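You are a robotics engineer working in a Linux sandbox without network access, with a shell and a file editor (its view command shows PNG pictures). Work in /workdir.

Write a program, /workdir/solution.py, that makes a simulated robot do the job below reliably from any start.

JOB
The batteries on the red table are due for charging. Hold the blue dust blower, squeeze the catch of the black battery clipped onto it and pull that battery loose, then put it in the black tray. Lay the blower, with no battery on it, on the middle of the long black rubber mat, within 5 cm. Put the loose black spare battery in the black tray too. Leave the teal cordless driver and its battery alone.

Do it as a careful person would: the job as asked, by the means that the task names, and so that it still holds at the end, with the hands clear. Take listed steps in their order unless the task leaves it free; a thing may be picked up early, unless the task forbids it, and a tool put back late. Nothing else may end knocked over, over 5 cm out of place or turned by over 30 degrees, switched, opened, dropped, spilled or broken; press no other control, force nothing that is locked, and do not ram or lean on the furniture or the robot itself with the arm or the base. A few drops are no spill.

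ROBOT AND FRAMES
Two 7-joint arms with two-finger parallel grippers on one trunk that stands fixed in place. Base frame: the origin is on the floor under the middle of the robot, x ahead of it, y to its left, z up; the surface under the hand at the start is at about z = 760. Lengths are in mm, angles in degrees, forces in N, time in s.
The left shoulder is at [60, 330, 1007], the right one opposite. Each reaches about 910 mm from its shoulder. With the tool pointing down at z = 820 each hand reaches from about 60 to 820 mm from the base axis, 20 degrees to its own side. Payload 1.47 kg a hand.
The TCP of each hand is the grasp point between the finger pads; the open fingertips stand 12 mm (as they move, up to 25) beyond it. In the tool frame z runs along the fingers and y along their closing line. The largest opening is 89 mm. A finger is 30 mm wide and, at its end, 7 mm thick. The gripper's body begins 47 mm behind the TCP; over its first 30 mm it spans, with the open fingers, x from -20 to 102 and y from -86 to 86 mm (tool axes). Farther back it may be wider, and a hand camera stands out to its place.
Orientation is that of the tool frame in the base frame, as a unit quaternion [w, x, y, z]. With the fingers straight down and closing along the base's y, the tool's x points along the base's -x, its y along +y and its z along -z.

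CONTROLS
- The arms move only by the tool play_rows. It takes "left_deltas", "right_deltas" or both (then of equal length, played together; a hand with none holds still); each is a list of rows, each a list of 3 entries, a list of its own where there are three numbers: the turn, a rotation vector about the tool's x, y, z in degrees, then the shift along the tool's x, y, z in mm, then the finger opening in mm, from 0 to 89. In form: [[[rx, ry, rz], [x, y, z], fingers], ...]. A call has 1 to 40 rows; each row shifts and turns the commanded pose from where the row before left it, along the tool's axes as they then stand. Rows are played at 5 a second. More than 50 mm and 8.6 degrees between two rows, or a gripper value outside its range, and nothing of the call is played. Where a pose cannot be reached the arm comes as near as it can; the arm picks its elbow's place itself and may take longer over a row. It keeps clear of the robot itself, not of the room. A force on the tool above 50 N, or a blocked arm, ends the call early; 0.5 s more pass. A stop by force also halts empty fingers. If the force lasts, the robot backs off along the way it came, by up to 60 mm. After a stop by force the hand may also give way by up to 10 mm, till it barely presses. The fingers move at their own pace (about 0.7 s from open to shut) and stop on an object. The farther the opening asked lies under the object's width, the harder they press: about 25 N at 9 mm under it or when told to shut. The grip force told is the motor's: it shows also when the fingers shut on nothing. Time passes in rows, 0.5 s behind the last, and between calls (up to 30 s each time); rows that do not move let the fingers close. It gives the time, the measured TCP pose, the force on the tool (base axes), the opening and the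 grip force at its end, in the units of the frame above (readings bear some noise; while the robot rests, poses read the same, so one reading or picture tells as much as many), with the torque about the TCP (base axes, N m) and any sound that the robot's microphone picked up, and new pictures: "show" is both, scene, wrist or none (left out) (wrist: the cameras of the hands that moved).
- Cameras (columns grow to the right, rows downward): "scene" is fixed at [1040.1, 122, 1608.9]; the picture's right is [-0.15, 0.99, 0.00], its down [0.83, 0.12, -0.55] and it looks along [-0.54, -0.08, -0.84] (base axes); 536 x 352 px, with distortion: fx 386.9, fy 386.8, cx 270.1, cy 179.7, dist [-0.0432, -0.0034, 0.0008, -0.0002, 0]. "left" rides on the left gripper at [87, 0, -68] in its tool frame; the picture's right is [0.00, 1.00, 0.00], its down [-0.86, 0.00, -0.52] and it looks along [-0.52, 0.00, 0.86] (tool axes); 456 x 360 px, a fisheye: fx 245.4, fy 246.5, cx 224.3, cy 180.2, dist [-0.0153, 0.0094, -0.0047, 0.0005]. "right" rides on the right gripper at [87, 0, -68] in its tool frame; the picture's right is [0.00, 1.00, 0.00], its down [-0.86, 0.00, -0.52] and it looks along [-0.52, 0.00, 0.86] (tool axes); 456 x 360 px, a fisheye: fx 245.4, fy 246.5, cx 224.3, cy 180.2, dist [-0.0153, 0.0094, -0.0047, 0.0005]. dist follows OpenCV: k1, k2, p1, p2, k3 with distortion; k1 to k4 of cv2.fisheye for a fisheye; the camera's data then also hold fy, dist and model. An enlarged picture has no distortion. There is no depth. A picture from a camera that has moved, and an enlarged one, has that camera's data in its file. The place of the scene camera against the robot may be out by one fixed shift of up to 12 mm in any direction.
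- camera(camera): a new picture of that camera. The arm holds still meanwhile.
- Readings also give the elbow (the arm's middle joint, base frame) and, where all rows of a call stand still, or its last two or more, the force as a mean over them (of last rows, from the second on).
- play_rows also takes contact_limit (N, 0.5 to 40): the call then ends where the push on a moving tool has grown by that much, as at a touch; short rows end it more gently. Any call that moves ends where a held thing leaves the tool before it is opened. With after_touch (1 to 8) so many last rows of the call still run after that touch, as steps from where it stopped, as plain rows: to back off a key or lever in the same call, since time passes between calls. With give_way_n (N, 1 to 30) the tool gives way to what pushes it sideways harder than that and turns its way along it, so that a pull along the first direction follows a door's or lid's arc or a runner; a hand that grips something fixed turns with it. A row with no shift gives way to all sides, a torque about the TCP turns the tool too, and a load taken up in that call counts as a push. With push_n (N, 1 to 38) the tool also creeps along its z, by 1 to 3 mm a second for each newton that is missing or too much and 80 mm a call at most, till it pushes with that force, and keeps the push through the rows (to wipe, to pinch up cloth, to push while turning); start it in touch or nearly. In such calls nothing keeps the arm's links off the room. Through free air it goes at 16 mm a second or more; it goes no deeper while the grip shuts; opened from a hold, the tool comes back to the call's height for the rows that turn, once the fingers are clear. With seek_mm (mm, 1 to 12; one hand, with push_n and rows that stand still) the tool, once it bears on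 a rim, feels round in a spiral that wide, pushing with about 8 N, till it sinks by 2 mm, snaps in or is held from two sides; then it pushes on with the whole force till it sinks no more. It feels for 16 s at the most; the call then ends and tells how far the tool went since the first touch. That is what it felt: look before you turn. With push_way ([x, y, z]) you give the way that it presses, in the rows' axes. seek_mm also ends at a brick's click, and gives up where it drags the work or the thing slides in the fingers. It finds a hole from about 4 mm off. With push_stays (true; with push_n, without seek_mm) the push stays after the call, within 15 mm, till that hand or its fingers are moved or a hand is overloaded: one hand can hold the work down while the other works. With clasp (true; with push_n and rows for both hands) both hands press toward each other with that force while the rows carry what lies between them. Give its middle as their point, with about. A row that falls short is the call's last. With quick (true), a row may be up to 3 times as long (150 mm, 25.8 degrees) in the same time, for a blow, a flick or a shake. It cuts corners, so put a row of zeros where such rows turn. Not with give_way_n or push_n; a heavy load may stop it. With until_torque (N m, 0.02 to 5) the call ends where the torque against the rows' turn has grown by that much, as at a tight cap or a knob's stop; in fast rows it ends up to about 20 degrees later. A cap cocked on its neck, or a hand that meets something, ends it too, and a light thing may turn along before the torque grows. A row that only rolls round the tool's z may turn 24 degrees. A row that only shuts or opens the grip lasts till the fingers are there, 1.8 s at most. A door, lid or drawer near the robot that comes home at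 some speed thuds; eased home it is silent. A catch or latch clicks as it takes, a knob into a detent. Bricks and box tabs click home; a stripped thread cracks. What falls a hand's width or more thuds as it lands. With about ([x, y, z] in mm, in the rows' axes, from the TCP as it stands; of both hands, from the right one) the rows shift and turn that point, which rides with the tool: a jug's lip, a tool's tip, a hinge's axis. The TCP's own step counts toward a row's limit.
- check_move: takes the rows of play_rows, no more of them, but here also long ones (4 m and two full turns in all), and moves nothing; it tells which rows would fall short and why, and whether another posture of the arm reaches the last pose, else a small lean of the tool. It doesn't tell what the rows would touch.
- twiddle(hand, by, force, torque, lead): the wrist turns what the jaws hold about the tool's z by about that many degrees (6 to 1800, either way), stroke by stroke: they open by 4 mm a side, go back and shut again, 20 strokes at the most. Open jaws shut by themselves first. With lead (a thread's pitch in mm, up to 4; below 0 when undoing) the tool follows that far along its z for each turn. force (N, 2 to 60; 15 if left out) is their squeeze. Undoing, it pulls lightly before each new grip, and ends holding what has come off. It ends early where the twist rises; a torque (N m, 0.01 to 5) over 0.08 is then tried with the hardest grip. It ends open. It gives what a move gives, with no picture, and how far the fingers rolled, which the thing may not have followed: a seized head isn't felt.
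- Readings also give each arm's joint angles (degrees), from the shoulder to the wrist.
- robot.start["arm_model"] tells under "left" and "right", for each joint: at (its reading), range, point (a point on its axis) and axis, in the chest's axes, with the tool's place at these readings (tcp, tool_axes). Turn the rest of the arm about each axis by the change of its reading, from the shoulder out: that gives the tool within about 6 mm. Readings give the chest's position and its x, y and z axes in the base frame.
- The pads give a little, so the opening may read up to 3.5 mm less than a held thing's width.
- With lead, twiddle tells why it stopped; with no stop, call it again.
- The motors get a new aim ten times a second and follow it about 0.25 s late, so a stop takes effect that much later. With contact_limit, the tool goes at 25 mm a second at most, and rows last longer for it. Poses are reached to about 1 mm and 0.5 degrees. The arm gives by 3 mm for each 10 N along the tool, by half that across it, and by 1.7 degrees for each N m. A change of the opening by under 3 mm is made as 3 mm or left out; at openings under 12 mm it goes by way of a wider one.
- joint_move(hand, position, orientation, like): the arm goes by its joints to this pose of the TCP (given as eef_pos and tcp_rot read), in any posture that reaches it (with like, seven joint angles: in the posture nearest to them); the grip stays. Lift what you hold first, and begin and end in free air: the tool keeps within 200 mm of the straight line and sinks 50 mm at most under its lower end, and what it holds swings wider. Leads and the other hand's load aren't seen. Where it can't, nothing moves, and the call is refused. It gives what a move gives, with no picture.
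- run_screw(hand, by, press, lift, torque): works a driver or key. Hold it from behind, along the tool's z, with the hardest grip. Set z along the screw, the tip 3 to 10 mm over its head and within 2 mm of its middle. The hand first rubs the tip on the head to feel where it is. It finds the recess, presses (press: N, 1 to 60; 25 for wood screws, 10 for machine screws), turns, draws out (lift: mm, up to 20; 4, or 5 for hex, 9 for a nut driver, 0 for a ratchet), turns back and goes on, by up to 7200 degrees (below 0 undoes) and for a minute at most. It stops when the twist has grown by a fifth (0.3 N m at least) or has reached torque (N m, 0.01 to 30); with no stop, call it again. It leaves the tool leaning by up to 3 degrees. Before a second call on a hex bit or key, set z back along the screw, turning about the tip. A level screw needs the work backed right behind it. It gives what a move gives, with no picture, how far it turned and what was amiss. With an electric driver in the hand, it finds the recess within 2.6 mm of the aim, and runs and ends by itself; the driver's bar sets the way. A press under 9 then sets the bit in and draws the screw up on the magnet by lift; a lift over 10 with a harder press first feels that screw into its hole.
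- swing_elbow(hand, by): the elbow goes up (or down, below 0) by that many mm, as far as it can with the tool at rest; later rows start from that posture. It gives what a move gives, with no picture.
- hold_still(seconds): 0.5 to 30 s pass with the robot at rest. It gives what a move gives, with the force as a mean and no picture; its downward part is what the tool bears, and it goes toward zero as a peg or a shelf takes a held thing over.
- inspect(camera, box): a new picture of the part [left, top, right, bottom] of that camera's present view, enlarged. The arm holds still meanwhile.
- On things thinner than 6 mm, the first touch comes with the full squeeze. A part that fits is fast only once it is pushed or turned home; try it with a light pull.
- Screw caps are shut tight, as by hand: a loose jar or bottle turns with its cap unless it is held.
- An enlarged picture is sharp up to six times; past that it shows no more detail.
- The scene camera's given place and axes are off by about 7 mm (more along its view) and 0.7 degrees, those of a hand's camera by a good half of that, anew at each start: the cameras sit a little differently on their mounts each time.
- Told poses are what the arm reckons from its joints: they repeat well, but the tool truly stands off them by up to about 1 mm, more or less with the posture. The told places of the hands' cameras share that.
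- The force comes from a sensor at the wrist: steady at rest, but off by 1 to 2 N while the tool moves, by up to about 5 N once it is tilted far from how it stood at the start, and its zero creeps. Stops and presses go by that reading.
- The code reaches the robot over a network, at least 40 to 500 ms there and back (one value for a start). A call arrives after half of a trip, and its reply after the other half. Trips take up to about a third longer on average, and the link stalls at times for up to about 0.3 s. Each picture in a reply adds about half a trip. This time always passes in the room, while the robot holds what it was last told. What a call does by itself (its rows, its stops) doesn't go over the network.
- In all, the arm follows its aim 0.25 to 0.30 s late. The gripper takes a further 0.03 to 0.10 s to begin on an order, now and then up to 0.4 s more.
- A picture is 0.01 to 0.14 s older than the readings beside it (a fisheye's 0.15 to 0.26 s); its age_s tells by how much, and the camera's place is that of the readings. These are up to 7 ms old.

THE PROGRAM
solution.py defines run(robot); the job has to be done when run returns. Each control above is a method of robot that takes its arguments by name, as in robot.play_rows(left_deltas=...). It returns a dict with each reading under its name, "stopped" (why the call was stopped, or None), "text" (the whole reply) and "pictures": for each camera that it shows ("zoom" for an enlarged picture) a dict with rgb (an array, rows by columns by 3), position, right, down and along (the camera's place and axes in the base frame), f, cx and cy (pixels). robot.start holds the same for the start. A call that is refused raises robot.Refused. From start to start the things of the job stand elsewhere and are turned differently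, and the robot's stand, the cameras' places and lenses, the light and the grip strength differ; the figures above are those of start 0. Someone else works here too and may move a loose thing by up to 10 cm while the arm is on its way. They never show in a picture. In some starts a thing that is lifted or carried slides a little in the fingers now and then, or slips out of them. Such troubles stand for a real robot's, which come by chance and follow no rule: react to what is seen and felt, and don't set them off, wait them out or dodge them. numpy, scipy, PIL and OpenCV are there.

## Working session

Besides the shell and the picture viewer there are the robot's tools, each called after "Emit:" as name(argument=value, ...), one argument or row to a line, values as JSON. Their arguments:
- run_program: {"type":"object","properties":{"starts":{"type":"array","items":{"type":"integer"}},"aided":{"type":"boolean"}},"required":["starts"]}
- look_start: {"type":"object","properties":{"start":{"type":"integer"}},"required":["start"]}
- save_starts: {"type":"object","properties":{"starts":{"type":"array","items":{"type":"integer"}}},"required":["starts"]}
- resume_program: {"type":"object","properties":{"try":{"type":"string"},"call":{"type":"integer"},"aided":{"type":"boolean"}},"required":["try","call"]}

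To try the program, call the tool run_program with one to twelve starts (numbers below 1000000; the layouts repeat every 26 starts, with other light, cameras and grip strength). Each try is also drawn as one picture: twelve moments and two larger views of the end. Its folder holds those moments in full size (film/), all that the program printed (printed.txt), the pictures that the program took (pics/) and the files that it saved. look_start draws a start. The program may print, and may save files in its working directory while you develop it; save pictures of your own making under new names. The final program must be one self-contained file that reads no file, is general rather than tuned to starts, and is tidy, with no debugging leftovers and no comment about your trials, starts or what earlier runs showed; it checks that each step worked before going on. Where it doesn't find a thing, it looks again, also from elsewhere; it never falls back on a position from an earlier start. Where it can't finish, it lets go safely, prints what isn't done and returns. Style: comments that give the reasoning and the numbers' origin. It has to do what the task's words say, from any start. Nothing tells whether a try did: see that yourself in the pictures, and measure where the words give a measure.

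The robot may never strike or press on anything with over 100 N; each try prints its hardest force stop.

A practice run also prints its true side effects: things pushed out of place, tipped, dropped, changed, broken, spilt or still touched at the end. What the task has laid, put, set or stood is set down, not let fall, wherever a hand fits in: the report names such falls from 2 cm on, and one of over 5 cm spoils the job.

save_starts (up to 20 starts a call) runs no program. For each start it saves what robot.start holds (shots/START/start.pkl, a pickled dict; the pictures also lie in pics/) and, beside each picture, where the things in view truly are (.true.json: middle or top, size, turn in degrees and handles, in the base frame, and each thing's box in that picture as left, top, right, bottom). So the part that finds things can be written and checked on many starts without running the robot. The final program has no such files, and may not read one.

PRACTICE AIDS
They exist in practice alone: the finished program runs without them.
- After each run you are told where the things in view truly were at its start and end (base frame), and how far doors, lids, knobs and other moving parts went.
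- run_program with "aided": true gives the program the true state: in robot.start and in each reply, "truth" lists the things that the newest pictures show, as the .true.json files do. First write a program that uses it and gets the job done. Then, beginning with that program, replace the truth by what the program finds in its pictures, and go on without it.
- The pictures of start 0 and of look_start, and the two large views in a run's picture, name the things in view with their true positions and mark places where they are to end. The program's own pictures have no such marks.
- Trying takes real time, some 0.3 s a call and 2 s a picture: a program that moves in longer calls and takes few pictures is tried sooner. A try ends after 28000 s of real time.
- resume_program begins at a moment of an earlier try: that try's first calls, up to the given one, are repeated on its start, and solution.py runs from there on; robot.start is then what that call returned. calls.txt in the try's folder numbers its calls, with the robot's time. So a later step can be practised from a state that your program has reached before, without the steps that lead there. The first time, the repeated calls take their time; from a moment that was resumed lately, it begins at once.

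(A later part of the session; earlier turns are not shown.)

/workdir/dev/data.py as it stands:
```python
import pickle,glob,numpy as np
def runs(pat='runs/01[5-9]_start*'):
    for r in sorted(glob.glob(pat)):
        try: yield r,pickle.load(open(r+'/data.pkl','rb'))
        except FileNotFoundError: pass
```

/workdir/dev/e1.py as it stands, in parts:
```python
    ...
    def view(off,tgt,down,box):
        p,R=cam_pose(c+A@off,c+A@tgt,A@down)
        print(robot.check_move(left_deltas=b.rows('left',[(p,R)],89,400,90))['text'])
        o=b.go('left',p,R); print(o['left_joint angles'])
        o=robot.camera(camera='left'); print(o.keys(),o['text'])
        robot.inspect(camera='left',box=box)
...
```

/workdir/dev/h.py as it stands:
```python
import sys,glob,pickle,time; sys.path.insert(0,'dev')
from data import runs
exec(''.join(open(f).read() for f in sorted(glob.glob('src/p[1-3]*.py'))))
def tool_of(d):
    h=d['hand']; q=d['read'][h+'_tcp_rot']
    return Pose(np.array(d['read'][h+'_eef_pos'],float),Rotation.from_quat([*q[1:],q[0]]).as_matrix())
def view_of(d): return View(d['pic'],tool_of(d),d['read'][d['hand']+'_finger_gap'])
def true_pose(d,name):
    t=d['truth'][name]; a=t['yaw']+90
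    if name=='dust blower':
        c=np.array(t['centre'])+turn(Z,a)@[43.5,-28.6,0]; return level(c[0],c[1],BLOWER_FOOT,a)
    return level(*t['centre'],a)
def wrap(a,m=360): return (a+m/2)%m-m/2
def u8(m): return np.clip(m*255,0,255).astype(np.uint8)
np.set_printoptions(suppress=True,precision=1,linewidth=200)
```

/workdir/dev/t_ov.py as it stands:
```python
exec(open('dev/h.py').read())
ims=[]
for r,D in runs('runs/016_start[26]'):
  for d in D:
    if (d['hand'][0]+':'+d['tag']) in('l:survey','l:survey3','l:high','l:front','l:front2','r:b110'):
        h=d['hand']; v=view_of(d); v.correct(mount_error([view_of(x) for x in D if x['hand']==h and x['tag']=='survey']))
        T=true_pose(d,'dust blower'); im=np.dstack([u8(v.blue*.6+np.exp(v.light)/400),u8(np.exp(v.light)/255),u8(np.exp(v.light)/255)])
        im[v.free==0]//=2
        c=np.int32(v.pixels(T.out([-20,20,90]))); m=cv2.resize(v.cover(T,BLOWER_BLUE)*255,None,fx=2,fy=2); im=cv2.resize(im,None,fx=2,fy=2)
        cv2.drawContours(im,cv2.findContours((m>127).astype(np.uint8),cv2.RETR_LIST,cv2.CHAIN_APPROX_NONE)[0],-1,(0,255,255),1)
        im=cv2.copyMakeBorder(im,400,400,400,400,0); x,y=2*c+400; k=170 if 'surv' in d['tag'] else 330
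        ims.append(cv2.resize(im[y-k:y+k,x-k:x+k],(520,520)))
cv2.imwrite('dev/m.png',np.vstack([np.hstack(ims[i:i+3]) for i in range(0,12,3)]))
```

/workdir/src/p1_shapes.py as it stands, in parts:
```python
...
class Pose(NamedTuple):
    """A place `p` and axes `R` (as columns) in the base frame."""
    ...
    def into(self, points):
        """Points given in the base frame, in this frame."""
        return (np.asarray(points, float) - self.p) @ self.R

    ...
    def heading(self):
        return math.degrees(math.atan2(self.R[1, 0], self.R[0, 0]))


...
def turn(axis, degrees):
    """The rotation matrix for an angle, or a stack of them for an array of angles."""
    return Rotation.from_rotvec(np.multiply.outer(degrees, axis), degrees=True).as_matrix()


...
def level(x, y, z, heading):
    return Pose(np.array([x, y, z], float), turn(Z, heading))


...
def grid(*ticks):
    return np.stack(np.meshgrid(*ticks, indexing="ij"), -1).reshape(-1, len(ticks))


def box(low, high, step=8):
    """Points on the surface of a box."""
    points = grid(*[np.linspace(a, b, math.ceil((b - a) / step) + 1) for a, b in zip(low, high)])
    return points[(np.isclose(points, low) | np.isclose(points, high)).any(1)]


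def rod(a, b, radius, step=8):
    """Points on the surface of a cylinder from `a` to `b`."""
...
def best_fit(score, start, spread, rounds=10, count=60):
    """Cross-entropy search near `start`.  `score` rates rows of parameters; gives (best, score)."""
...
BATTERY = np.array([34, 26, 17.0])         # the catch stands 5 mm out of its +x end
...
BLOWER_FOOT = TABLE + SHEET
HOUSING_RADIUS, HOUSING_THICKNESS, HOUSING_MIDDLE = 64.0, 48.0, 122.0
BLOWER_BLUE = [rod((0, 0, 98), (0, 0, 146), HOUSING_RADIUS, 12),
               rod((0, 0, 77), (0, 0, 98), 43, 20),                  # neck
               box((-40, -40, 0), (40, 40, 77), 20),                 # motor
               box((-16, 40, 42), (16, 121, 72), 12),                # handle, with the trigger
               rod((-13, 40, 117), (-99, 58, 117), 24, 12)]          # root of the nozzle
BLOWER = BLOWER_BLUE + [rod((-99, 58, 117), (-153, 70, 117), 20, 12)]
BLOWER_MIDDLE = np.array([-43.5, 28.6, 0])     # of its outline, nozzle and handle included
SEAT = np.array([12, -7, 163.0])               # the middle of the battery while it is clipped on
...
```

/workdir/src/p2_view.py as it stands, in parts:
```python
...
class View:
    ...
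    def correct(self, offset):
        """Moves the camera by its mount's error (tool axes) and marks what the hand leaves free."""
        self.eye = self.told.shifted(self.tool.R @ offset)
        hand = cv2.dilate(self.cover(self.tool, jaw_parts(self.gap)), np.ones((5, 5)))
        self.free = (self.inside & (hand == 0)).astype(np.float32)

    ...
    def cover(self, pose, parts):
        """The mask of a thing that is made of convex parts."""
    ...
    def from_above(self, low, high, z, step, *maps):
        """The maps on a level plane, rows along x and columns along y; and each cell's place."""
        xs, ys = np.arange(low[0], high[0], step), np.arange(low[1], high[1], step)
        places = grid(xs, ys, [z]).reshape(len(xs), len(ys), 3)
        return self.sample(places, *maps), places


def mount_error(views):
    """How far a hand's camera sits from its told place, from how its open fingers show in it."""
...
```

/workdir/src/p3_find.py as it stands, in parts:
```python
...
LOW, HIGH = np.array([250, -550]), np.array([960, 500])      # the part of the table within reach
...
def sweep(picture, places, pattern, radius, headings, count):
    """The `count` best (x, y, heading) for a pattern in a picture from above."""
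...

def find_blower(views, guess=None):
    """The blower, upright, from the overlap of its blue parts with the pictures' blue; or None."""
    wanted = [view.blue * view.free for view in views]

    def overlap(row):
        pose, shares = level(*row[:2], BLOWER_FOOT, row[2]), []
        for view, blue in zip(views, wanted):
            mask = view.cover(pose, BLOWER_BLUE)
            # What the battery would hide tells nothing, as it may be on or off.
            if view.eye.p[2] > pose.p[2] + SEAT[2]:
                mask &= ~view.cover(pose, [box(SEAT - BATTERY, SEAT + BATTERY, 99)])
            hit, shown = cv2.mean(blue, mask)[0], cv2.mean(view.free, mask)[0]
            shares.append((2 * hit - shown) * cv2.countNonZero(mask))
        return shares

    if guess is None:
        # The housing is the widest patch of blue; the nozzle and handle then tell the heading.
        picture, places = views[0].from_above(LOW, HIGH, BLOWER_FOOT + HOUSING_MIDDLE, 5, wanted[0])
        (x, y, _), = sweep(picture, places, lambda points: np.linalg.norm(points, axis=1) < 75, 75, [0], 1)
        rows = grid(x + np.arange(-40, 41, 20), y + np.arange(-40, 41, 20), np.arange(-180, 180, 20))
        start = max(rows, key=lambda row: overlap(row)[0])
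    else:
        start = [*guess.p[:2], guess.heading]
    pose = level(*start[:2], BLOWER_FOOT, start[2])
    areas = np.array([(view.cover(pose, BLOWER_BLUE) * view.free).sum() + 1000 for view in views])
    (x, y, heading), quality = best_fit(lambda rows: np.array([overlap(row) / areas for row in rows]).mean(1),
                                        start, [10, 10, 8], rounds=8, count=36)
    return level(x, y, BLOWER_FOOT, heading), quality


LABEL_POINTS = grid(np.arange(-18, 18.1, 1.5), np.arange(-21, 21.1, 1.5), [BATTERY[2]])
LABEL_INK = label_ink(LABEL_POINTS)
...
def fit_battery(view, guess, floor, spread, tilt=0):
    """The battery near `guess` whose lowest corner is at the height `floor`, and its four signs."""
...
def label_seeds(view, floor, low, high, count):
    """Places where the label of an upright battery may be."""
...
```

View /workdir/dev/m.png

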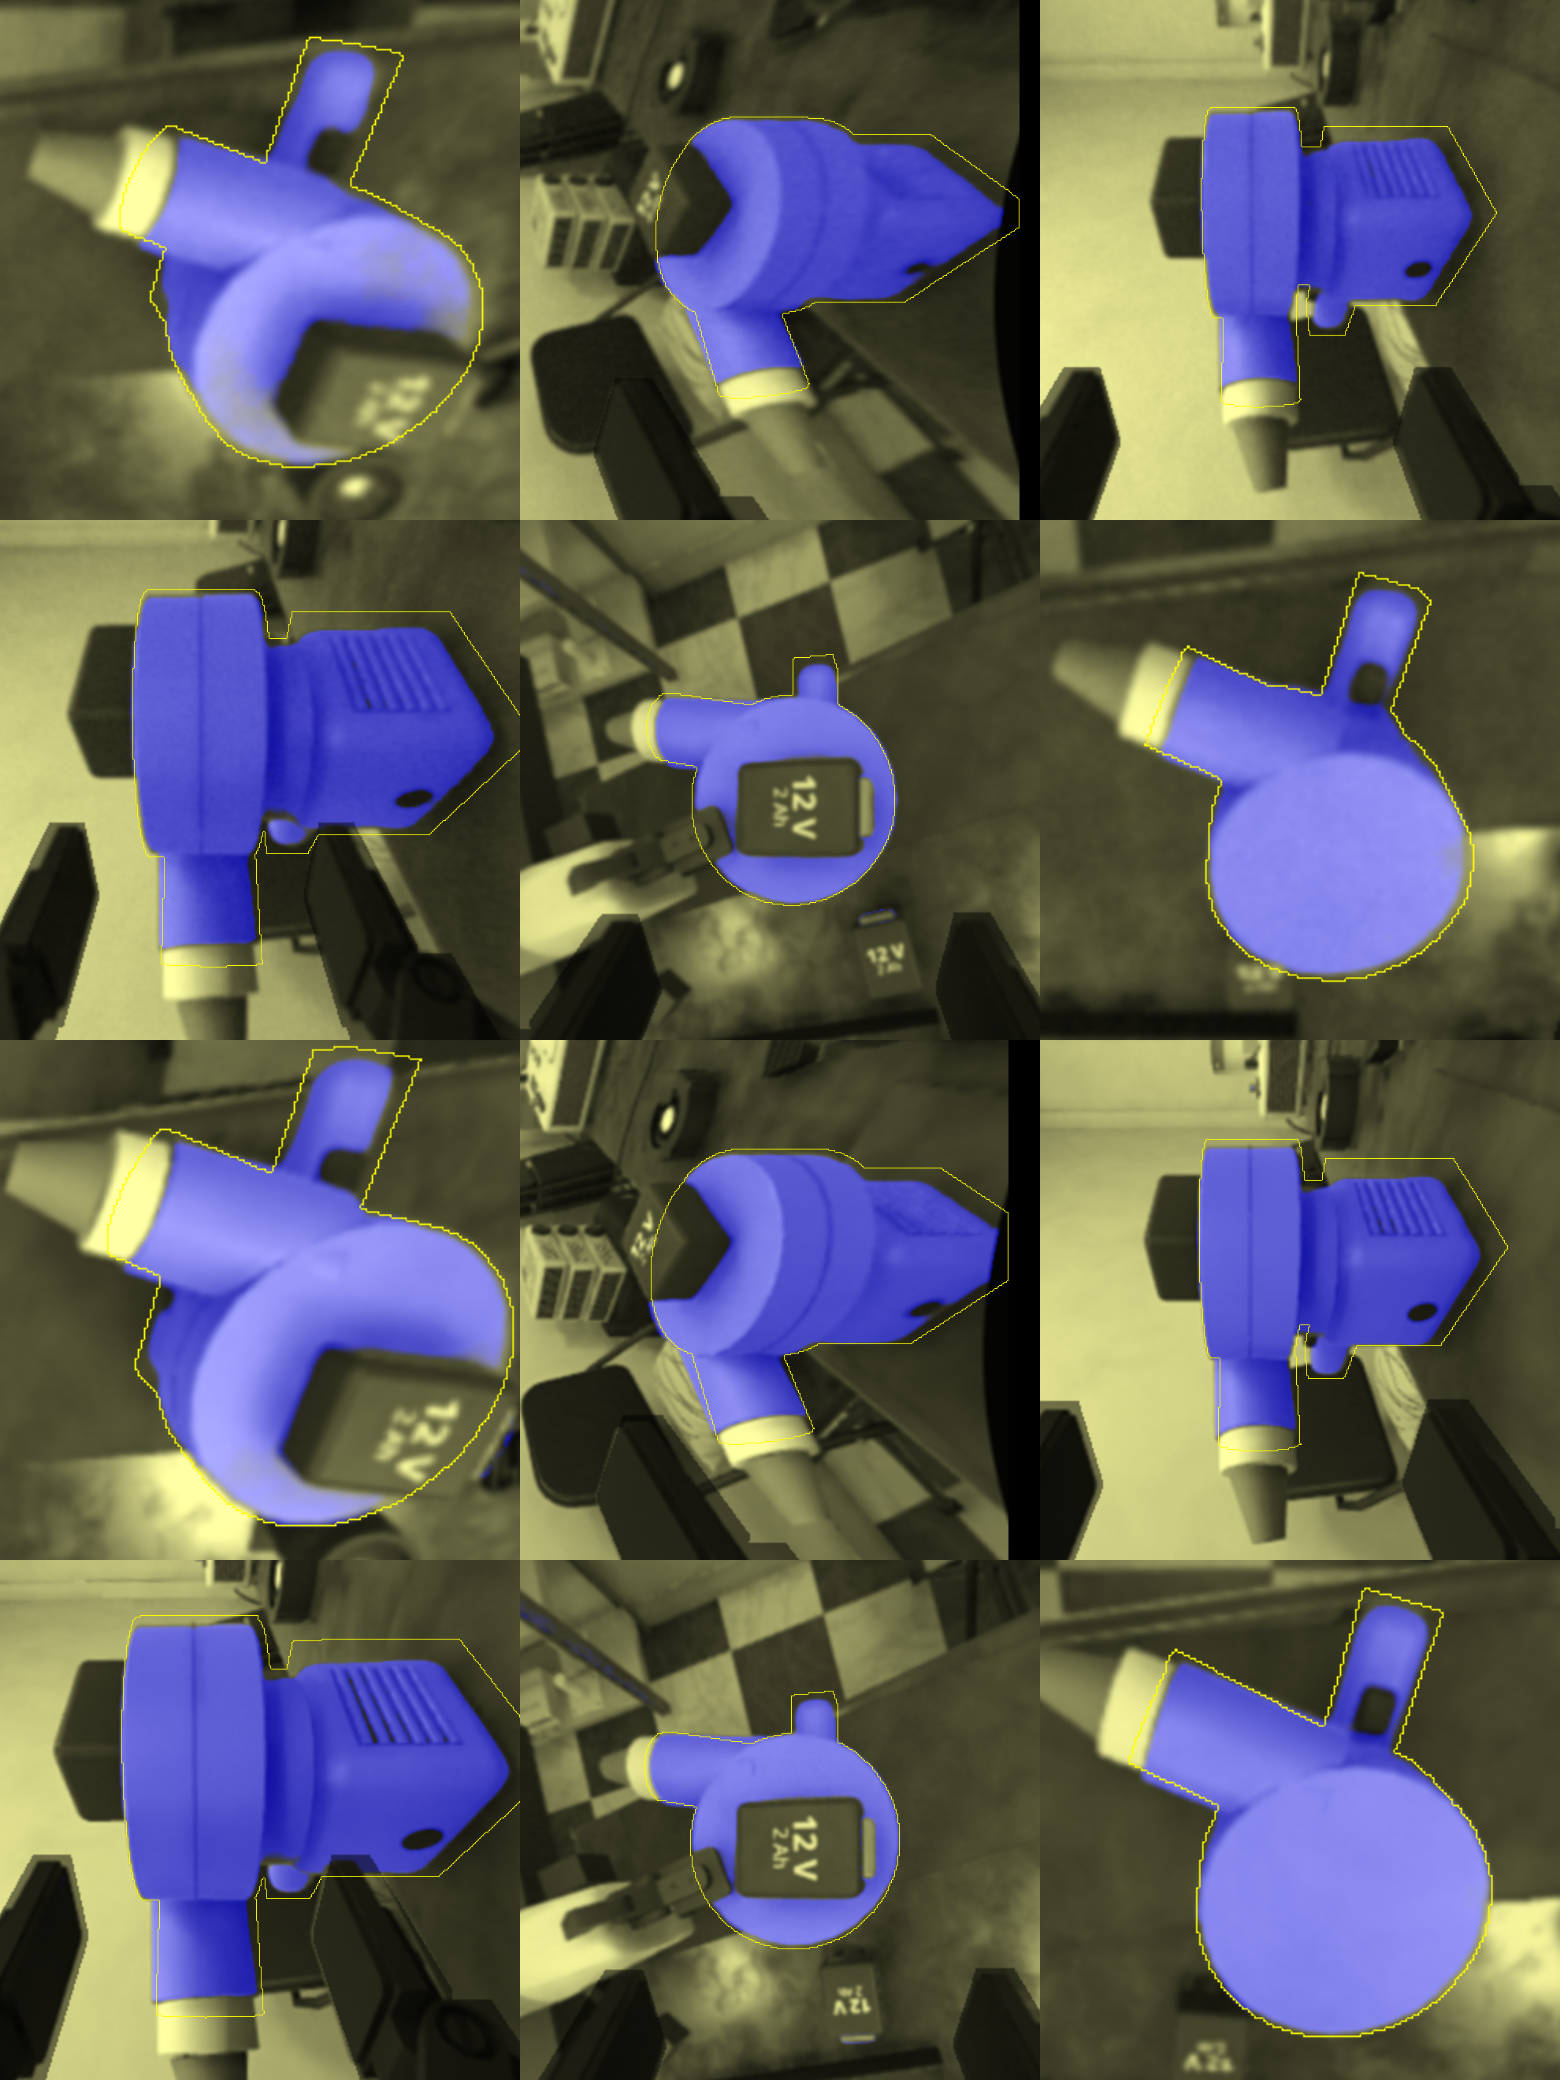

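```bash
cd /workdir; python - <<'E'
s=open('src/p1_shapes.py').read()
a=s.index('BLOWER_BLUE ='); b=s.index('BLOWER_MIDDLE')
s=s[:a]+'''BLOWER_BLUE = [rod((0, 0, 98), (0, 0, 146), HOUSING_RADIUS - 1, 12),
               rod((0, 0, 77), (0, 0, 98), 42, 20),                  # neck
               box((-35, -35, 2), (35, 35, 77), 20),                 # motor, less its rounded edges
               rod((0, 35, 57), (0, 117, 57), 14, 10),               # handle, with the trigger
               rod((-13, 40, 117), (-89, 56, 117), 23, 12)]          # root of the nozzle
BLOWER = BLOWER_BLUE + [rod((-89, 56, 117), (-153, 70, 117), 22, 12)]
'''+s[b:]
open('src/p1_shapes.py','w').write(s)
s=open('src/p3_find.py').read()
a=s.index('def find_blower'); b=s.index('LABEL_POINTS =')
s=s[:a]+'''def find_blower(view, guess=None):
    """The blower, upright, from the overlap of its blue parts with the picture's blue; or None."""
    gain = (2 * view.blue - 1) * view.free
    seat = [box(SEAT - BATTERY, SEAT + BATTERY, 99)]

    def total(row, values):
        pose = level(*row[:2], BLOWER_FOOT, row[2])
        mask = view.cover(pose, BLOWER_BLUE)
        if view.eye.p[2] > BLOWER_FOOT + SEAT[2]:        # the battery may be on or off: pass it over
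            mask &= ~view.cover(pose, seat)
        return cv2.mean(values, mask)[0] * cv2.countNonZero(mask)

    def score(rows):
        return np.array([total(row, gain) for row in rows])

    if guess is None:
        # The housing is the widest patch of blue; the nozzle and handle then tell the heading.
        picture, places = view.from_above(LOW, HIGH, BLOWER_FOOT + HOUSING_MIDDLE, 5, view.blue)
        (x, y, _), = sweep(picture, places, lambda points: np.linalg.norm(points, axis=1) < 75, 75, [0], 1)
        rows = grid(x + np.arange(-40, 41, 20), y + np.arange(-40, 41, 20), np.arange(-180, 180, 20))
        start = rows[score(rows).argmax()]
    else:
        start = [*guess.p[:2], guess.heading]
    best, overlap = best_fit(score, start, [10, 10, 8], rounds=10, count=42)
    return level(*best[:2], BLOWER_FOOT, best[2]), overlap / (total(best, view.free) + 500)


'''+s[b:]
open('src/p3_find.py','w').write(s)
E
cat > dev/t_bl.py <<'E'
exec(open('dev/h.py').read())
for r,D in runs():
    out=[]; t0=time.time()
    off={h:mount_error([view_of(d) for d in D if d['hand']==h and d['tag']=='survey']) for h in('left','right')}
    for d in D:
        if d['hand'][0]+':'+d['tag'] in('l:survey','l:high','l:front','l:front2','l:survey3','r:b110'):
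            v=view_of(d); v.correct(off[d['hand']]); T=true_pose(d,'dust blower')
            f=find_blower(v,None if 'surv' in d['tag'] else Pose(T.p+[8,-8,0],turn(Z,6)@T.R))
            out.append('%s %3.0f %3.0f %4.1f q%.2f'%(d['tag'][-3:],*(f[0].p-T.p)[:2],wrap(f[0].heading-T.heading),f[1]))
    print(r[9:].ljust(8),' | '.join(out),'%.1fs'%(time.time()-t0))
E
cat > dev/t_bat.py <<'E'
exec(open('dev/h.py').read())
E={}
for r,D in runs():
    out=[]; t0=time.time()
    off={h:mount_error([view_of(d) for d in D if d['hand']==h and d['tag'] in('survey','b200','b110')]) for h in('left','right')}
    for d in D:
        k=d['hand'][0]+':'+d['tag']
        if k in('r:b200','r:b110','r:b50','r:b0','r:s260','r:s120','r:s50','r:survey','l:survey'):
            n='blower battery pack' if k[2]=='b' else 'spare battery pack'
            if n not in d['seen'] or d['truth'][n]['tilt']: continue
            v=view_of(d); v.correct(off[d['hand']]); T=true_pose(d,n)
            f,s=fit_battery(v,Pose(T.p+[3,-3,0],turn(Z,5)@T.R),T.p[2]-17,3)
            e=T.into(f.p) if k[2]=='b' else f.p-T.p
            E.setdefault(k,[]).append([*e[:2],wrap(f.heading-T.heading),*s])
            if np.linalg.norm(e)>(4 if 'surv' not in k else 12): print(r,k,e,s.round(2).tolist())
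np.set_printoptions(precision=2)
for k,v in E.items():
    v=np.array(v); print(k,len(v),'\n  mean',v.mean(0),'\n  sd  ',v.std(0),'\n  min ',v.min(0),'\n  max ',v.max(0))
E
(python dev/t_bl.py > /tmp/a.txt &  python dev/t_bat.py > /tmp/b.txt; wait); cat /tmp/a.txt /tmp/b.txt
```

```text
start0   vey   2   3  0.6 q0.77 | igh   1  -1  0.1 q0.93 | ont   4   3 -1.4 q0.90 | nt2   3   1  3.0 q0.92 | 110   1   1  1.4 q0.80 | ey3   4   4  0.7 q0.83 1.8s
start1   vey  -0  -0  0.5 q0.81 | igh   2   4  0.3 q0.94 | ont   5   6 -1.0 q0.92 | nt2   3   5  2.2 q0.93 | 110   1   1  0.1 q0.79 | ey3  -1   1  0.2 q0.85 1.7s
start10  vey  -1   1 -0.2 q0.81 | igh  -0   3  0.4 q0.94 | ont   3   5 -0.5 q0.92 | nt2   0   4  2.3 q0.93 | 110   1   2  1.3 q0.82 | ey3   0   3  0.9 q0.85 1.7s
start12  vey   1  -3  0.3 q0.82 | igh   0   2  0.4 q0.94 | ont   1   4  0.4 q0.90 | nt2  -0   4  3.4 q0.92 | 110  -1  -0  0.8 q0.75 | ey3   1  -1  0.4 q0.85 1.8s
start13  vey  -1  -3 -0.1 q0.82 | igh   4   0  1.2 q0.95 | ont   5   1 -1.0 q0.92 | nt2   1  -0  2.1 q0.93 | 110   1   1  1.3 q0.77 | ey3  -1  -0 -0.1 q0.85 1.8s
start2   vey   0  -2  0.7 q0.66 | igh   2   2 -0.2 q0.93 | ont   6   6 -0.9 q0.91 | nt2   4   5  2.0 q0.93 | 110   2  -0  1.0 q0.78 | ey3   1  -2  0.8 q0.81 1.7s
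start3   vey  -0   0  2.1 q0.62 | igh   4   4  0.1 q0.94 | ont   5   7 -1.2 q0.90 | nt2   3   7  2.7 q0.91 | 110   2  -1  0.5 q0.79 | ey3  -1  -0  0.7 q0.81 1.7s
start5   vey  -2  -0  0.7 q0.85 | igh   3  -1 -0.0 q0.95 | ont   3  -2 -0.1 q0.92 | nt2   1  -2  2.3 q0.93 | 110   3  -0  0.6 q0.83 | ey3  -3   4  0.7 q0.86 1.7s
start6   vey   2  -1  1.2 q0.82 | igh   3   3  0.5 q0.95 | ont   5   7 -1.2 q0.92 | nt2   3   5  3.6 q0.91 | 110   1   2  0.8 q0.80 | ey3   1  -0  0.2 q0.84 1.7s
start7   vey   3   0 -0.8 q0.81 | igh   2  -1 -0.6 q0.94 | ont   6   0 -0.9 q0.92 | nt2   1   0  0.6 q0.93 | 110  -0  -0  1.5 q0.77 | ey3   0   2 -0.2 q0.83 1.7s
start8   vey   3  -4  2.2 q0.77 | igh   1   3  0.1 q0.93 | ont   0   5 -0.3 q0.88 | nt2   2   4  1.8 q0.93 | 110   1   1  0.4 q0.76 | ey3   1  -1  1.0 q0.84 1.7s
start9   vey   0   2 -0.2 q0.85 | igh   2   0 -2.0 q0.94 | ont   5   2 -1.0 q0.93 | nt2   3   2  0.7 q0.94 | 110   1   0  0.7 q0.75 | ey3   0   5  0.5 q0.86 1.7s
start11  vey  -3  -1  0.1 q0.80 | igh   4   3 -0.9 q0.95 | ont   6   5 -0.9 q0.92 | nt2   3   3  2.9 q0.92 | 110   0   1  0.4 q0.81 | ey3  -3   2 -0.4 q0.85 1.7s
start14  vey  -1  -4  0.7 q0.86 0.5s
start15  vey  -2   0  0.5 q0.83 | igh   4   5 -0.1 q0.95 | ont   5   6 -0.2 q0.93 | nt2   2   6  3.6 q0.93 | 110   2   1  1.1 q0.81 | ey3  -3   0  0.3 q0.87 1.8s
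start16  vey   1  -1 -1.0 q0.81 | igh  -1   0 -1.0 q0.95 | ont   1   3 -0.6 q0.92 | nt2  -0   1  1.9 q0.93 | 110   1   1  1.3 q0.80 | ey3   1   0  0.6 q0.86 1.9s
start17  vey   0  -3 -1.3 q0.87 | igh   2   5  0.2 q0.94 | ont   4   6 -0.8 q0.93 | nt2   1   4  1.3 q0.93 | 110   3  -0  1.3 q0.84 | ey3  -0   1 -1.3 q0.88 1.8s
start18  vey  -0  -4  2.5 q0.83 | igh   3   3  1.2 q0.95 | ont   5   5  1.2 q0.92 | nt2   2   3  2.9 q0.94 | 110   2   1  0.7 q0.83 | ey3  -2  -0  0.7 q0.88 1.8s
start19  vey  -1   1  0.0 q0.86 | igh   3   1  0.2 q0.95 | ont   3   3  0.4 q0.93 | nt2   3   2  2.5 q0.94 | 110   0   1  0.8 q0.83 | ey3  -0   2  0.3 q0.88 1.8s
start20  vey   2  -1  1.4 q0.73 | igh   0   3  0.4 q0.92 | ont  -1   3 -1.5 q0.84 | nt2   2   5  1.6 q0.90 | 110  -1   2  1.8 q0.81 | ey3   2   1  0.6 q0.81 1.9s
start21  vey   1   2  0.1 q0.81 | igh   2  -0 -0.1 q0.95 | ont   3   2 -1.3 q0.93 | nt2   1   2  2.6 q0.93 | 110   2  -0  0.9 q0.82 | ey3   2   3  0.7 q0.86 1.9s
start22  vey  -3  -4  1.0 q0.74 | igh   7  13  0.1 q0.95 | ont   7  12 -0.2 q0.91 | nt2   4  10  1.5 q0.92 | 110   5   2  2.3 q0.82 | ey3  -3  -1  0.4 q0.83 1.8s
start25  vey   1   1 -1.1 q0.85 | igh   1  -2 -2.3 q0.95 | ont   3   2 -0.4 q0.91 | nt2   2   1  0.6 q0.94 | 110   3   1  1.0 q0.78 | ey3   1   3  0.1 q0.88 1.9s
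start4   vey   0  -2 -0.5 q0.87 | igh  -0   1 -0.2 q0.95 | ont  -1   3  0.4 q0.91 | nt2  -0   3  2.4 q0.94 | 110   7  -1  3.1 q0.81 | ey3   2  -0  1.5 q0.89 1.8s
runs/016_start3 r:s50 [ 10.8 -15.3   0. ] [0.21, 0.02, -0.4, 0.44]
runs/017_start19 r:s50 [12.6 -5.7  0. ] [0.14, 0.24, 0.0, 0.62]
runs/017_start20 r:s50 [26.4 -7.7  0. ] [0.36, 0.03, -0.4, 0.01]
runs/017_start25 r:s260 [ 1.  -3.9  0. ] [0.76, 0.72, 0.66, 1.0]
l:survey 24 
  mean [-0.5   1.68 -0.93  0.67  0.65  0.58  0.78] 
  sd   [2.61 3.4  2.7  0.05 0.18 0.43 0.13] 
  min  [-8.03 -4.26 -4.74  0.53  0.3   0.    0.56] 
  max  [5.   7.58 9.12 0.74 0.93 1.   0.98]
r:survey 24 
  mean [-0.9   0.35 -0.11  0.74  0.76  0.74  0.96] 
  sd   [1.59 2.01 1.36 0.03 0.12 0.37 0.08] 
  min  [-4.01 -4.47 -2.67  0.63  0.52  0.    0.65] 
  max  [1.8  3.76 3.92 0.77 0.93 1.   1.  ]
r:b200 19 
  mean [-0.23  0.56  0.28  0.75  0.97  0.98  1.  ] 
  sd   [1.31 1.36 0.47 0.01 0.01 0.05 0.01] 
  min  [-3.5  -2.59 -0.57  0.73  0.95  0.79  0.96] 
  max  [2.29 2.49 0.98 0.77 0.98 1.   1.  ]
r:b110 18 
  mean [0.07 0.01 0.4  0.73 0.96 1.   1.  ] 
  sd   [0.89 0.65 0.55 0.01 0.02 0.02 0.01] 
  min  [-1.88 -1.55 -0.54  0.69  0.91  0.92  0.98] 
  max  [1.44 0.75 1.34 0.75 0.98 1.   1.  ]
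r:b50 18 
  mean [ 0.28  0.89 -0.58  0.69  0.93  0.99  0.97] 
  sd   [0.59 0.68 0.8  0.02 0.02 0.02 0.01] 
  min  [-0.99 -0.26 -1.58  0.65  0.9   0.9   0.96] 
  max  [1.27 2.23 1.25 0.72 0.95 1.   0.99]
r:b0 18 
  mean [ 0.5   1.39 -0.05  0.64  0.82  0.96  0.99] 
  sd   [0.59 0.99 0.56 0.02 0.07 0.07 0.01] 
  min  [-0.34 -0.41 -1.21  0.59  0.7   0.69  0.97] 
  max  [1.77 3.5  0.95 0.67 0.95 1.   1.  ]
r:s260 25 
  mean [ 0.41  0.07 -0.05  0.75  0.75  0.54  0.99] 
  sd   [1.6  1.3  0.54 0.01 0.12 0.41 0.02] 
  min  [-3.65 -3.93 -0.89  0.72  0.36  0.    0.93] 
  max  [3.92 2.25 0.74 0.78 0.9  1.   1.  ]
r:s120 25 
  mean [ 0.65  0.05 -0.01  0.72  0.76  0.49  0.95] 
  sd   [0.94 1.27 0.7  0.02 0.12 0.46 0.04] 
  min  [-1.81 -3.47 -1.37  0.67  0.53  0.    0.89] 
  max  [2.52 1.75 1.76 0.77 0.94 1.   1.  ]
r:s50 25 
  mean [ 2.52 -1.2   0.57  0.62  0.65  0.32  0.87] 
  sd   [5.79 3.56 3.54 0.17 0.25 0.49 0.22] 
  min  [ -0.95 -15.28  -3.44   0.14   0.02  -0.4    0.01] 
  max  [26.43  2.12 14.74  0.72  0.92  1.    1.  ]
```

```bash
cd /workdir; sed -e "s#runs/016_start\[26\]#runs/017_start2[25]#" dev/t_ov.py > /tmp/t.py; python /tmp/t.py; cat > dev/t_seed.py <<'E'
exec(open('dev/h.py').read())
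tp=[];fp=[]
for r,D in runs():
    t0=time.time(); out=[]
    off={h:mount_error([view_of(d) for d in D if d['hand']==h and d['tag'] in('survey',)]) for h in('left','right')}
    for d in D:
        k=d['hand'][0]+':'+d['tag']
        if k in('r:survey','l:survey','r:final','l:survey3','r:s260'):
            v=view_of(d); v.correct(off[d['hand']])
            T=[true_pose(d,n) for n in('blower battery pack','spare battery pack') if d['truth'][n]['centre'][2]<800]
            S=label_seeds(v,761.5,LOW,HIGH,6); rank=[None]*len(T)
            for i,s in enumerate(S):
                f,sg=fit_battery(v,s,761.5,3); e=[np.linalg.norm(f.p-t.p) for t in T]
                if min(e)<15 and abs(wrap(f.heading-T[np.argmin(e)].heading))<15: tp.append(sg); rank[np.argmin(e)]=i
                else:
                    fp.append(sg)
                    if sg[0]>.5: print('   FP',r,k,f.p,round(min(e)),sg.round(2).tolist())
            out.append(k+str(rank))
    print(r[9:].ljust(8),*out,'%.1fs'%(time.time()-t0))
np.set_printoptions(precision=2)
print(np.percentile(tp,[0,2,10,50],axis=0)); print(np.percentile(fp,[50,90,99,100],axis=0))
E
python dev/t_seed.py
```

```text
   FP runs/015_start0 l:survey3 [844.9  25.9 778.5] 227 [0.5, 0.35, 0.0, 0.82]
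   FP runs/015_start0 r:s260 [ 716.8 -235.   778.5] 233 [0.51, 0.68, 0.0, 0.88]
start0   l:survey[2] r:survey[0] l:survey3[None, None] r:s260[3, 0] r:final[2, 0] 4.1s
   FP runs/015_start1 l:survey3 [ 714.  -135.3  778.5] 165 [0.51, 0.29, 0.0, 0.99]
start1   l:survey[1] r:survey[0] l:survey3[None, None] r:s260[2, 0] r:final[2, 0] 4.1s
   FP runs/016_start10 l:survey [ 764.9 -136.5  778.5] 149 [0.5, 0.23, 0.0, 1.0]
   FP runs/016_start10 l:survey [ 712.9 -228.6  778.5] 232 [0.51, 0.86, -0.4, 0.93]
   FP runs/016_start10 r:s260 [806.7  54.  778.5] 108 [0.54, 0.18, -0.13, 0.54]
start10  l:survey[None] r:survey[0] l:survey3[None, 5] r:s260[4, 0] r:final[2, 0] 4.0s
   FP runs/016_start12 l:survey [ 769.9 -146.3  778.5] 169 [0.53, 0.36, -0.4, 0.99]
   FP runs/016_start12 l:survey3 [856.4   4.9 778.5] 128 [0.51, 0.64, -0.4, 0.92]
start12  l:survey[0] r:survey[0] l:survey3[None, 1] 2.4s
   FP runs/016_start13 l:survey [321.2 134.9 778.5] 477 [0.54, -0.06, 0.0, 0.57]
   FP runs/016_start13 l:survey [939.4 166.9 778.5] 206 [0.51, 0.32, 0.0, 0.81]
start13  l:survey[None] r:survey[2] l:survey3[4, None] 2.4s
   FP runs/016_start2 r:s260 [288.8   4.  778.5] 215 [0.52, -0.09, -0.13, 0.38]
start2   l:survey[5] r:survey[0] l:survey3[None, None] r:s260[None, 0] r:final[1, 0] 4.2s
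   FP runs/016_start3 l:survey [ 715.8 -181.6  778.5] 139 [0.53, 0.43, -0.4, 0.78]
   FP runs/016_start3 r:survey [ 665.1 -288.2  778.5] 229 [0.53, 0.56, -0.13, 0.77]
   FP runs/016_start3 l:survey3 [ 710.1 -181.4  778.5] 136 [0.51, 0.48, 0.0, 0.81]
   FP runs/016_start3 r:s260 [668.  210.5 778.5] 271 [0.52, 0.01, -0.4, 0.84]
   FP runs/016_start3 r:s260 [755.7   4.3 778.5] 125 [0.52, 0.17, -0.27, 0.55]
start3   l:survey[1] r:survey[1] l:survey3[None, 3] r:s260[None, 0] r:s260[2, 0] r:final[2, 0] 5.1s
   FP runs/016_start5 l:survey3 [ 706.7 -175.1  778.5] 299 [0.5, 0.87, -0.4, 0.92]
   FP runs/016_start5 r:s260 [ 707.9 -188.8  778.5] 303 [0.5, 0.63, -0.13, 0.87]
start5   l:survey[3] r:survey[0] l:survey3[None, 4] r:s260[2, 0] r:final[1, 0] 4.2s
   FP runs/016_start6 l:survey [855.7  63.6 778.5] 320 [0.51, 0.81, -0.4, 0.92]
   FP runs/016_start6 l:survey [864.7 174.6 778.5] 355 [0.51, 0.36, 0.0, 0.84]
   FP runs/016_start6 l:survey3 [855.4  63.1 778.5] 320 [0.51, 0.76, -0.4, 0.92]
start6   l:survey[1] r:survey[0] l:survey3[None, 1] r:s260[None, 0] r:final[1, 0] 4.4s
   FP runs/016_start7 r:survey [898.6  34.7 778.5] 173 [0.51, 0.12, -0.4, 0.79]
start7   l:survey[None] r:survey[0] l:survey3[None, None] r:s260[None, 0] r:final[2, 0] 4.2s
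   FP runs/016_start8 l:survey [ 765.7 -191.3  778.5] 330 [0.5, 0.4, 0.0, 0.9]
   FP runs/016_start8 r:survey [ 713.9 -284.5  778.5] 345 [0.5, 0.57, -0.13, 0.67]
   FP runs/016_start8 r:final [ 765.3 -193.8  778.5] 241 [0.51, -0.04, -0.4, 0.9]
start8   l:survey[1] r:survey[0] l:survey3[None, 1] r:s260[2, 0] r:final[2, 0] 4.2s
   FP runs/016_start9 l:survey [788.2  26.7 778.5] 252 [0.51, 0.12, 0.0, 0.74]
   FP runs/016_start9 l:survey3 [ 714.6 -132.2  778.5] 210 [0.51, 0.37, -0.3, 1.0]
start9   l:survey[4] r:survey[0] l:survey3[None, None] r:s260[2, 0] r:final[1, 0] 4.0s
start11  l:survey[0] r:survey[0] l:survey3[None, None] r:s260[None, 0] r:final[2, 0] 4.2s
start14  l:survey[5] r:survey[0] 1.8s
   FP runs/017_start15 l:survey [786.8  25.2 778.5] 330 [0.5, 0.12, 0.0, 0.63]
   FP runs/017_start15 l:survey3 [ 713.8 -137.2  778.5] 287 [0.52, 0.34, -0.4, 0.99]
start15  l:survey[4] r:survey[0] l:survey3[None, None] r:s260[1, 0] r:final[1, 0] 4.5s
   FP runs/017_start16 l:survey [ 766.6 -189.8  778.5] 197 [0.51, 0.36, 0.0, 0.96]
   FP runs/017_start16 l:survey [284.4 100.4 778.5] 367 [0.56, -0.01, -0.13, 0.49]
   FP runs/017_start16 r:survey [ 711.7 -286.6  778.5] 239 [0.52, 0.58, -0.13, 0.85]
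   FP runs/017_start16 l:survey3 [ 766.5 -190.7  778.5] 198 [0.5, 0.27, 0.0, 1.0]
   FP runs/017_start16 l:survey3 [285.  100.4 778.5] 346 [0.57, -0.01, -0.13, 0.48]
   FP runs/017_start16 r:final [ 712.  -287.4  778.5] 199 [0.5, 0.56, 0.0, 0.88]
start16  l:survey[0] r:survey[0] l:survey3[None, None] r:s260[1, 0] r:final[3, 0] 4.5s
   FP runs/017_start17 l:survey [861.  169.6 778.5] 280 [0.5, 0.4, 0.0, 0.84]
   FP runs/017_start17 l:survey3 [270.2 228.8 778.5] 378 [0.5, 0.1, 0.0, 0.61]
start17  l:survey[0] r:survey[0] l:survey3[None, 0] r:s260[1, 0] r:final[1, 0] 4.5s
   FP runs/017_start18 l:survey [ 712.6 -191.6  778.5] 186 [0.51, 0.31, 0.0, 0.97]
   FP runs/017_start18 l:survey3 [ 713.4 -191.6  778.5] 186 [0.51, 0.24, 0.0, 0.97]
start18  l:survey[2] r:survey[0] l:survey3[None, None] r:s260[3, 0] r:final[2, 0] 4.3s
   FP runs/017_start19 l:survey [ 715.2 -137.3  778.5] 313 [0.5, 0.26, 0.0, 0.93]
   FP runs/017_start19 l:survey [788.8  24.  778.5] 350 [0.5, 0.07, 0.0, 0.57]
   FP runs/017_start19 r:s260 [325.5 209.8 778.5] 198 [0.51, 0.08, 0.0, 0.81]
start19  l:survey[2] r:survey[0] l:survey3[None, 1] r:s260[1, 0] r:s260[1, 0] r:final[1, 0] 5.0s
   FP runs/017_start20 r:s260 [ 748.8 -142.5  778.5] 328 [0.5, 0.05, -0.4, 0.99]
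   FP runs/017_start20 r:s260 [ 764.6 -148.5  778.5] 295 [0.53, -0.05, 0.0, 1.0]
start20  l:survey[None] r:survey[0] l:survey3[None, None] r:s260[1, 0] r:s260[None, 0] r:final[1, 0] 4.6s
   FP runs/017_start21 r:s260 [ 320.3 -293.7  778.5] 118 [0.51, 0.11, 0.0, 0.66]
start21  l:survey[1] r:survey[0] l:survey3[None, None] r:s260[1, 0] r:final[2, 0] 4.4s
   FP runs/017_start22 l:survey3 [ 701.  -282.5  778.5] 253 [0.5, 0.86, -0.4, 0.82]
   FP runs/017_start22 r:final [ 538.3 -175.5  778.5] 26 [0.62, -0.15, 1.0, 0.65]
start22  l:survey[1] r:survey[0] l:survey3[None, None] r:s260[0, 1] r:final[3, None] 4.3s
start25  l:survey[None] r:survey[0] l:survey3[None, None] r:s260[1, 0] r:s260[1, 0] r:final[1, 0] 4.9s
start4   l:survey[2] r:survey[0] l:survey3[None, 5] r:s260[2, 0] r:final[2, 0] 4.2s
[[ 0.53 -0.42  0.    0.45]
 [ 0.6  -0.39  0.    0.56]
 [ 0.65 -0.26  0.    0.69]
 [ 0.72  0.55  0.96  0.95]]
[[0.44 0.34 0.   0.84]
 [0.5  0.85 0.   0.98]
 [0.53 0.89 0.   1.  ]
 [0.62 0.91 1.   1.  ]]
```

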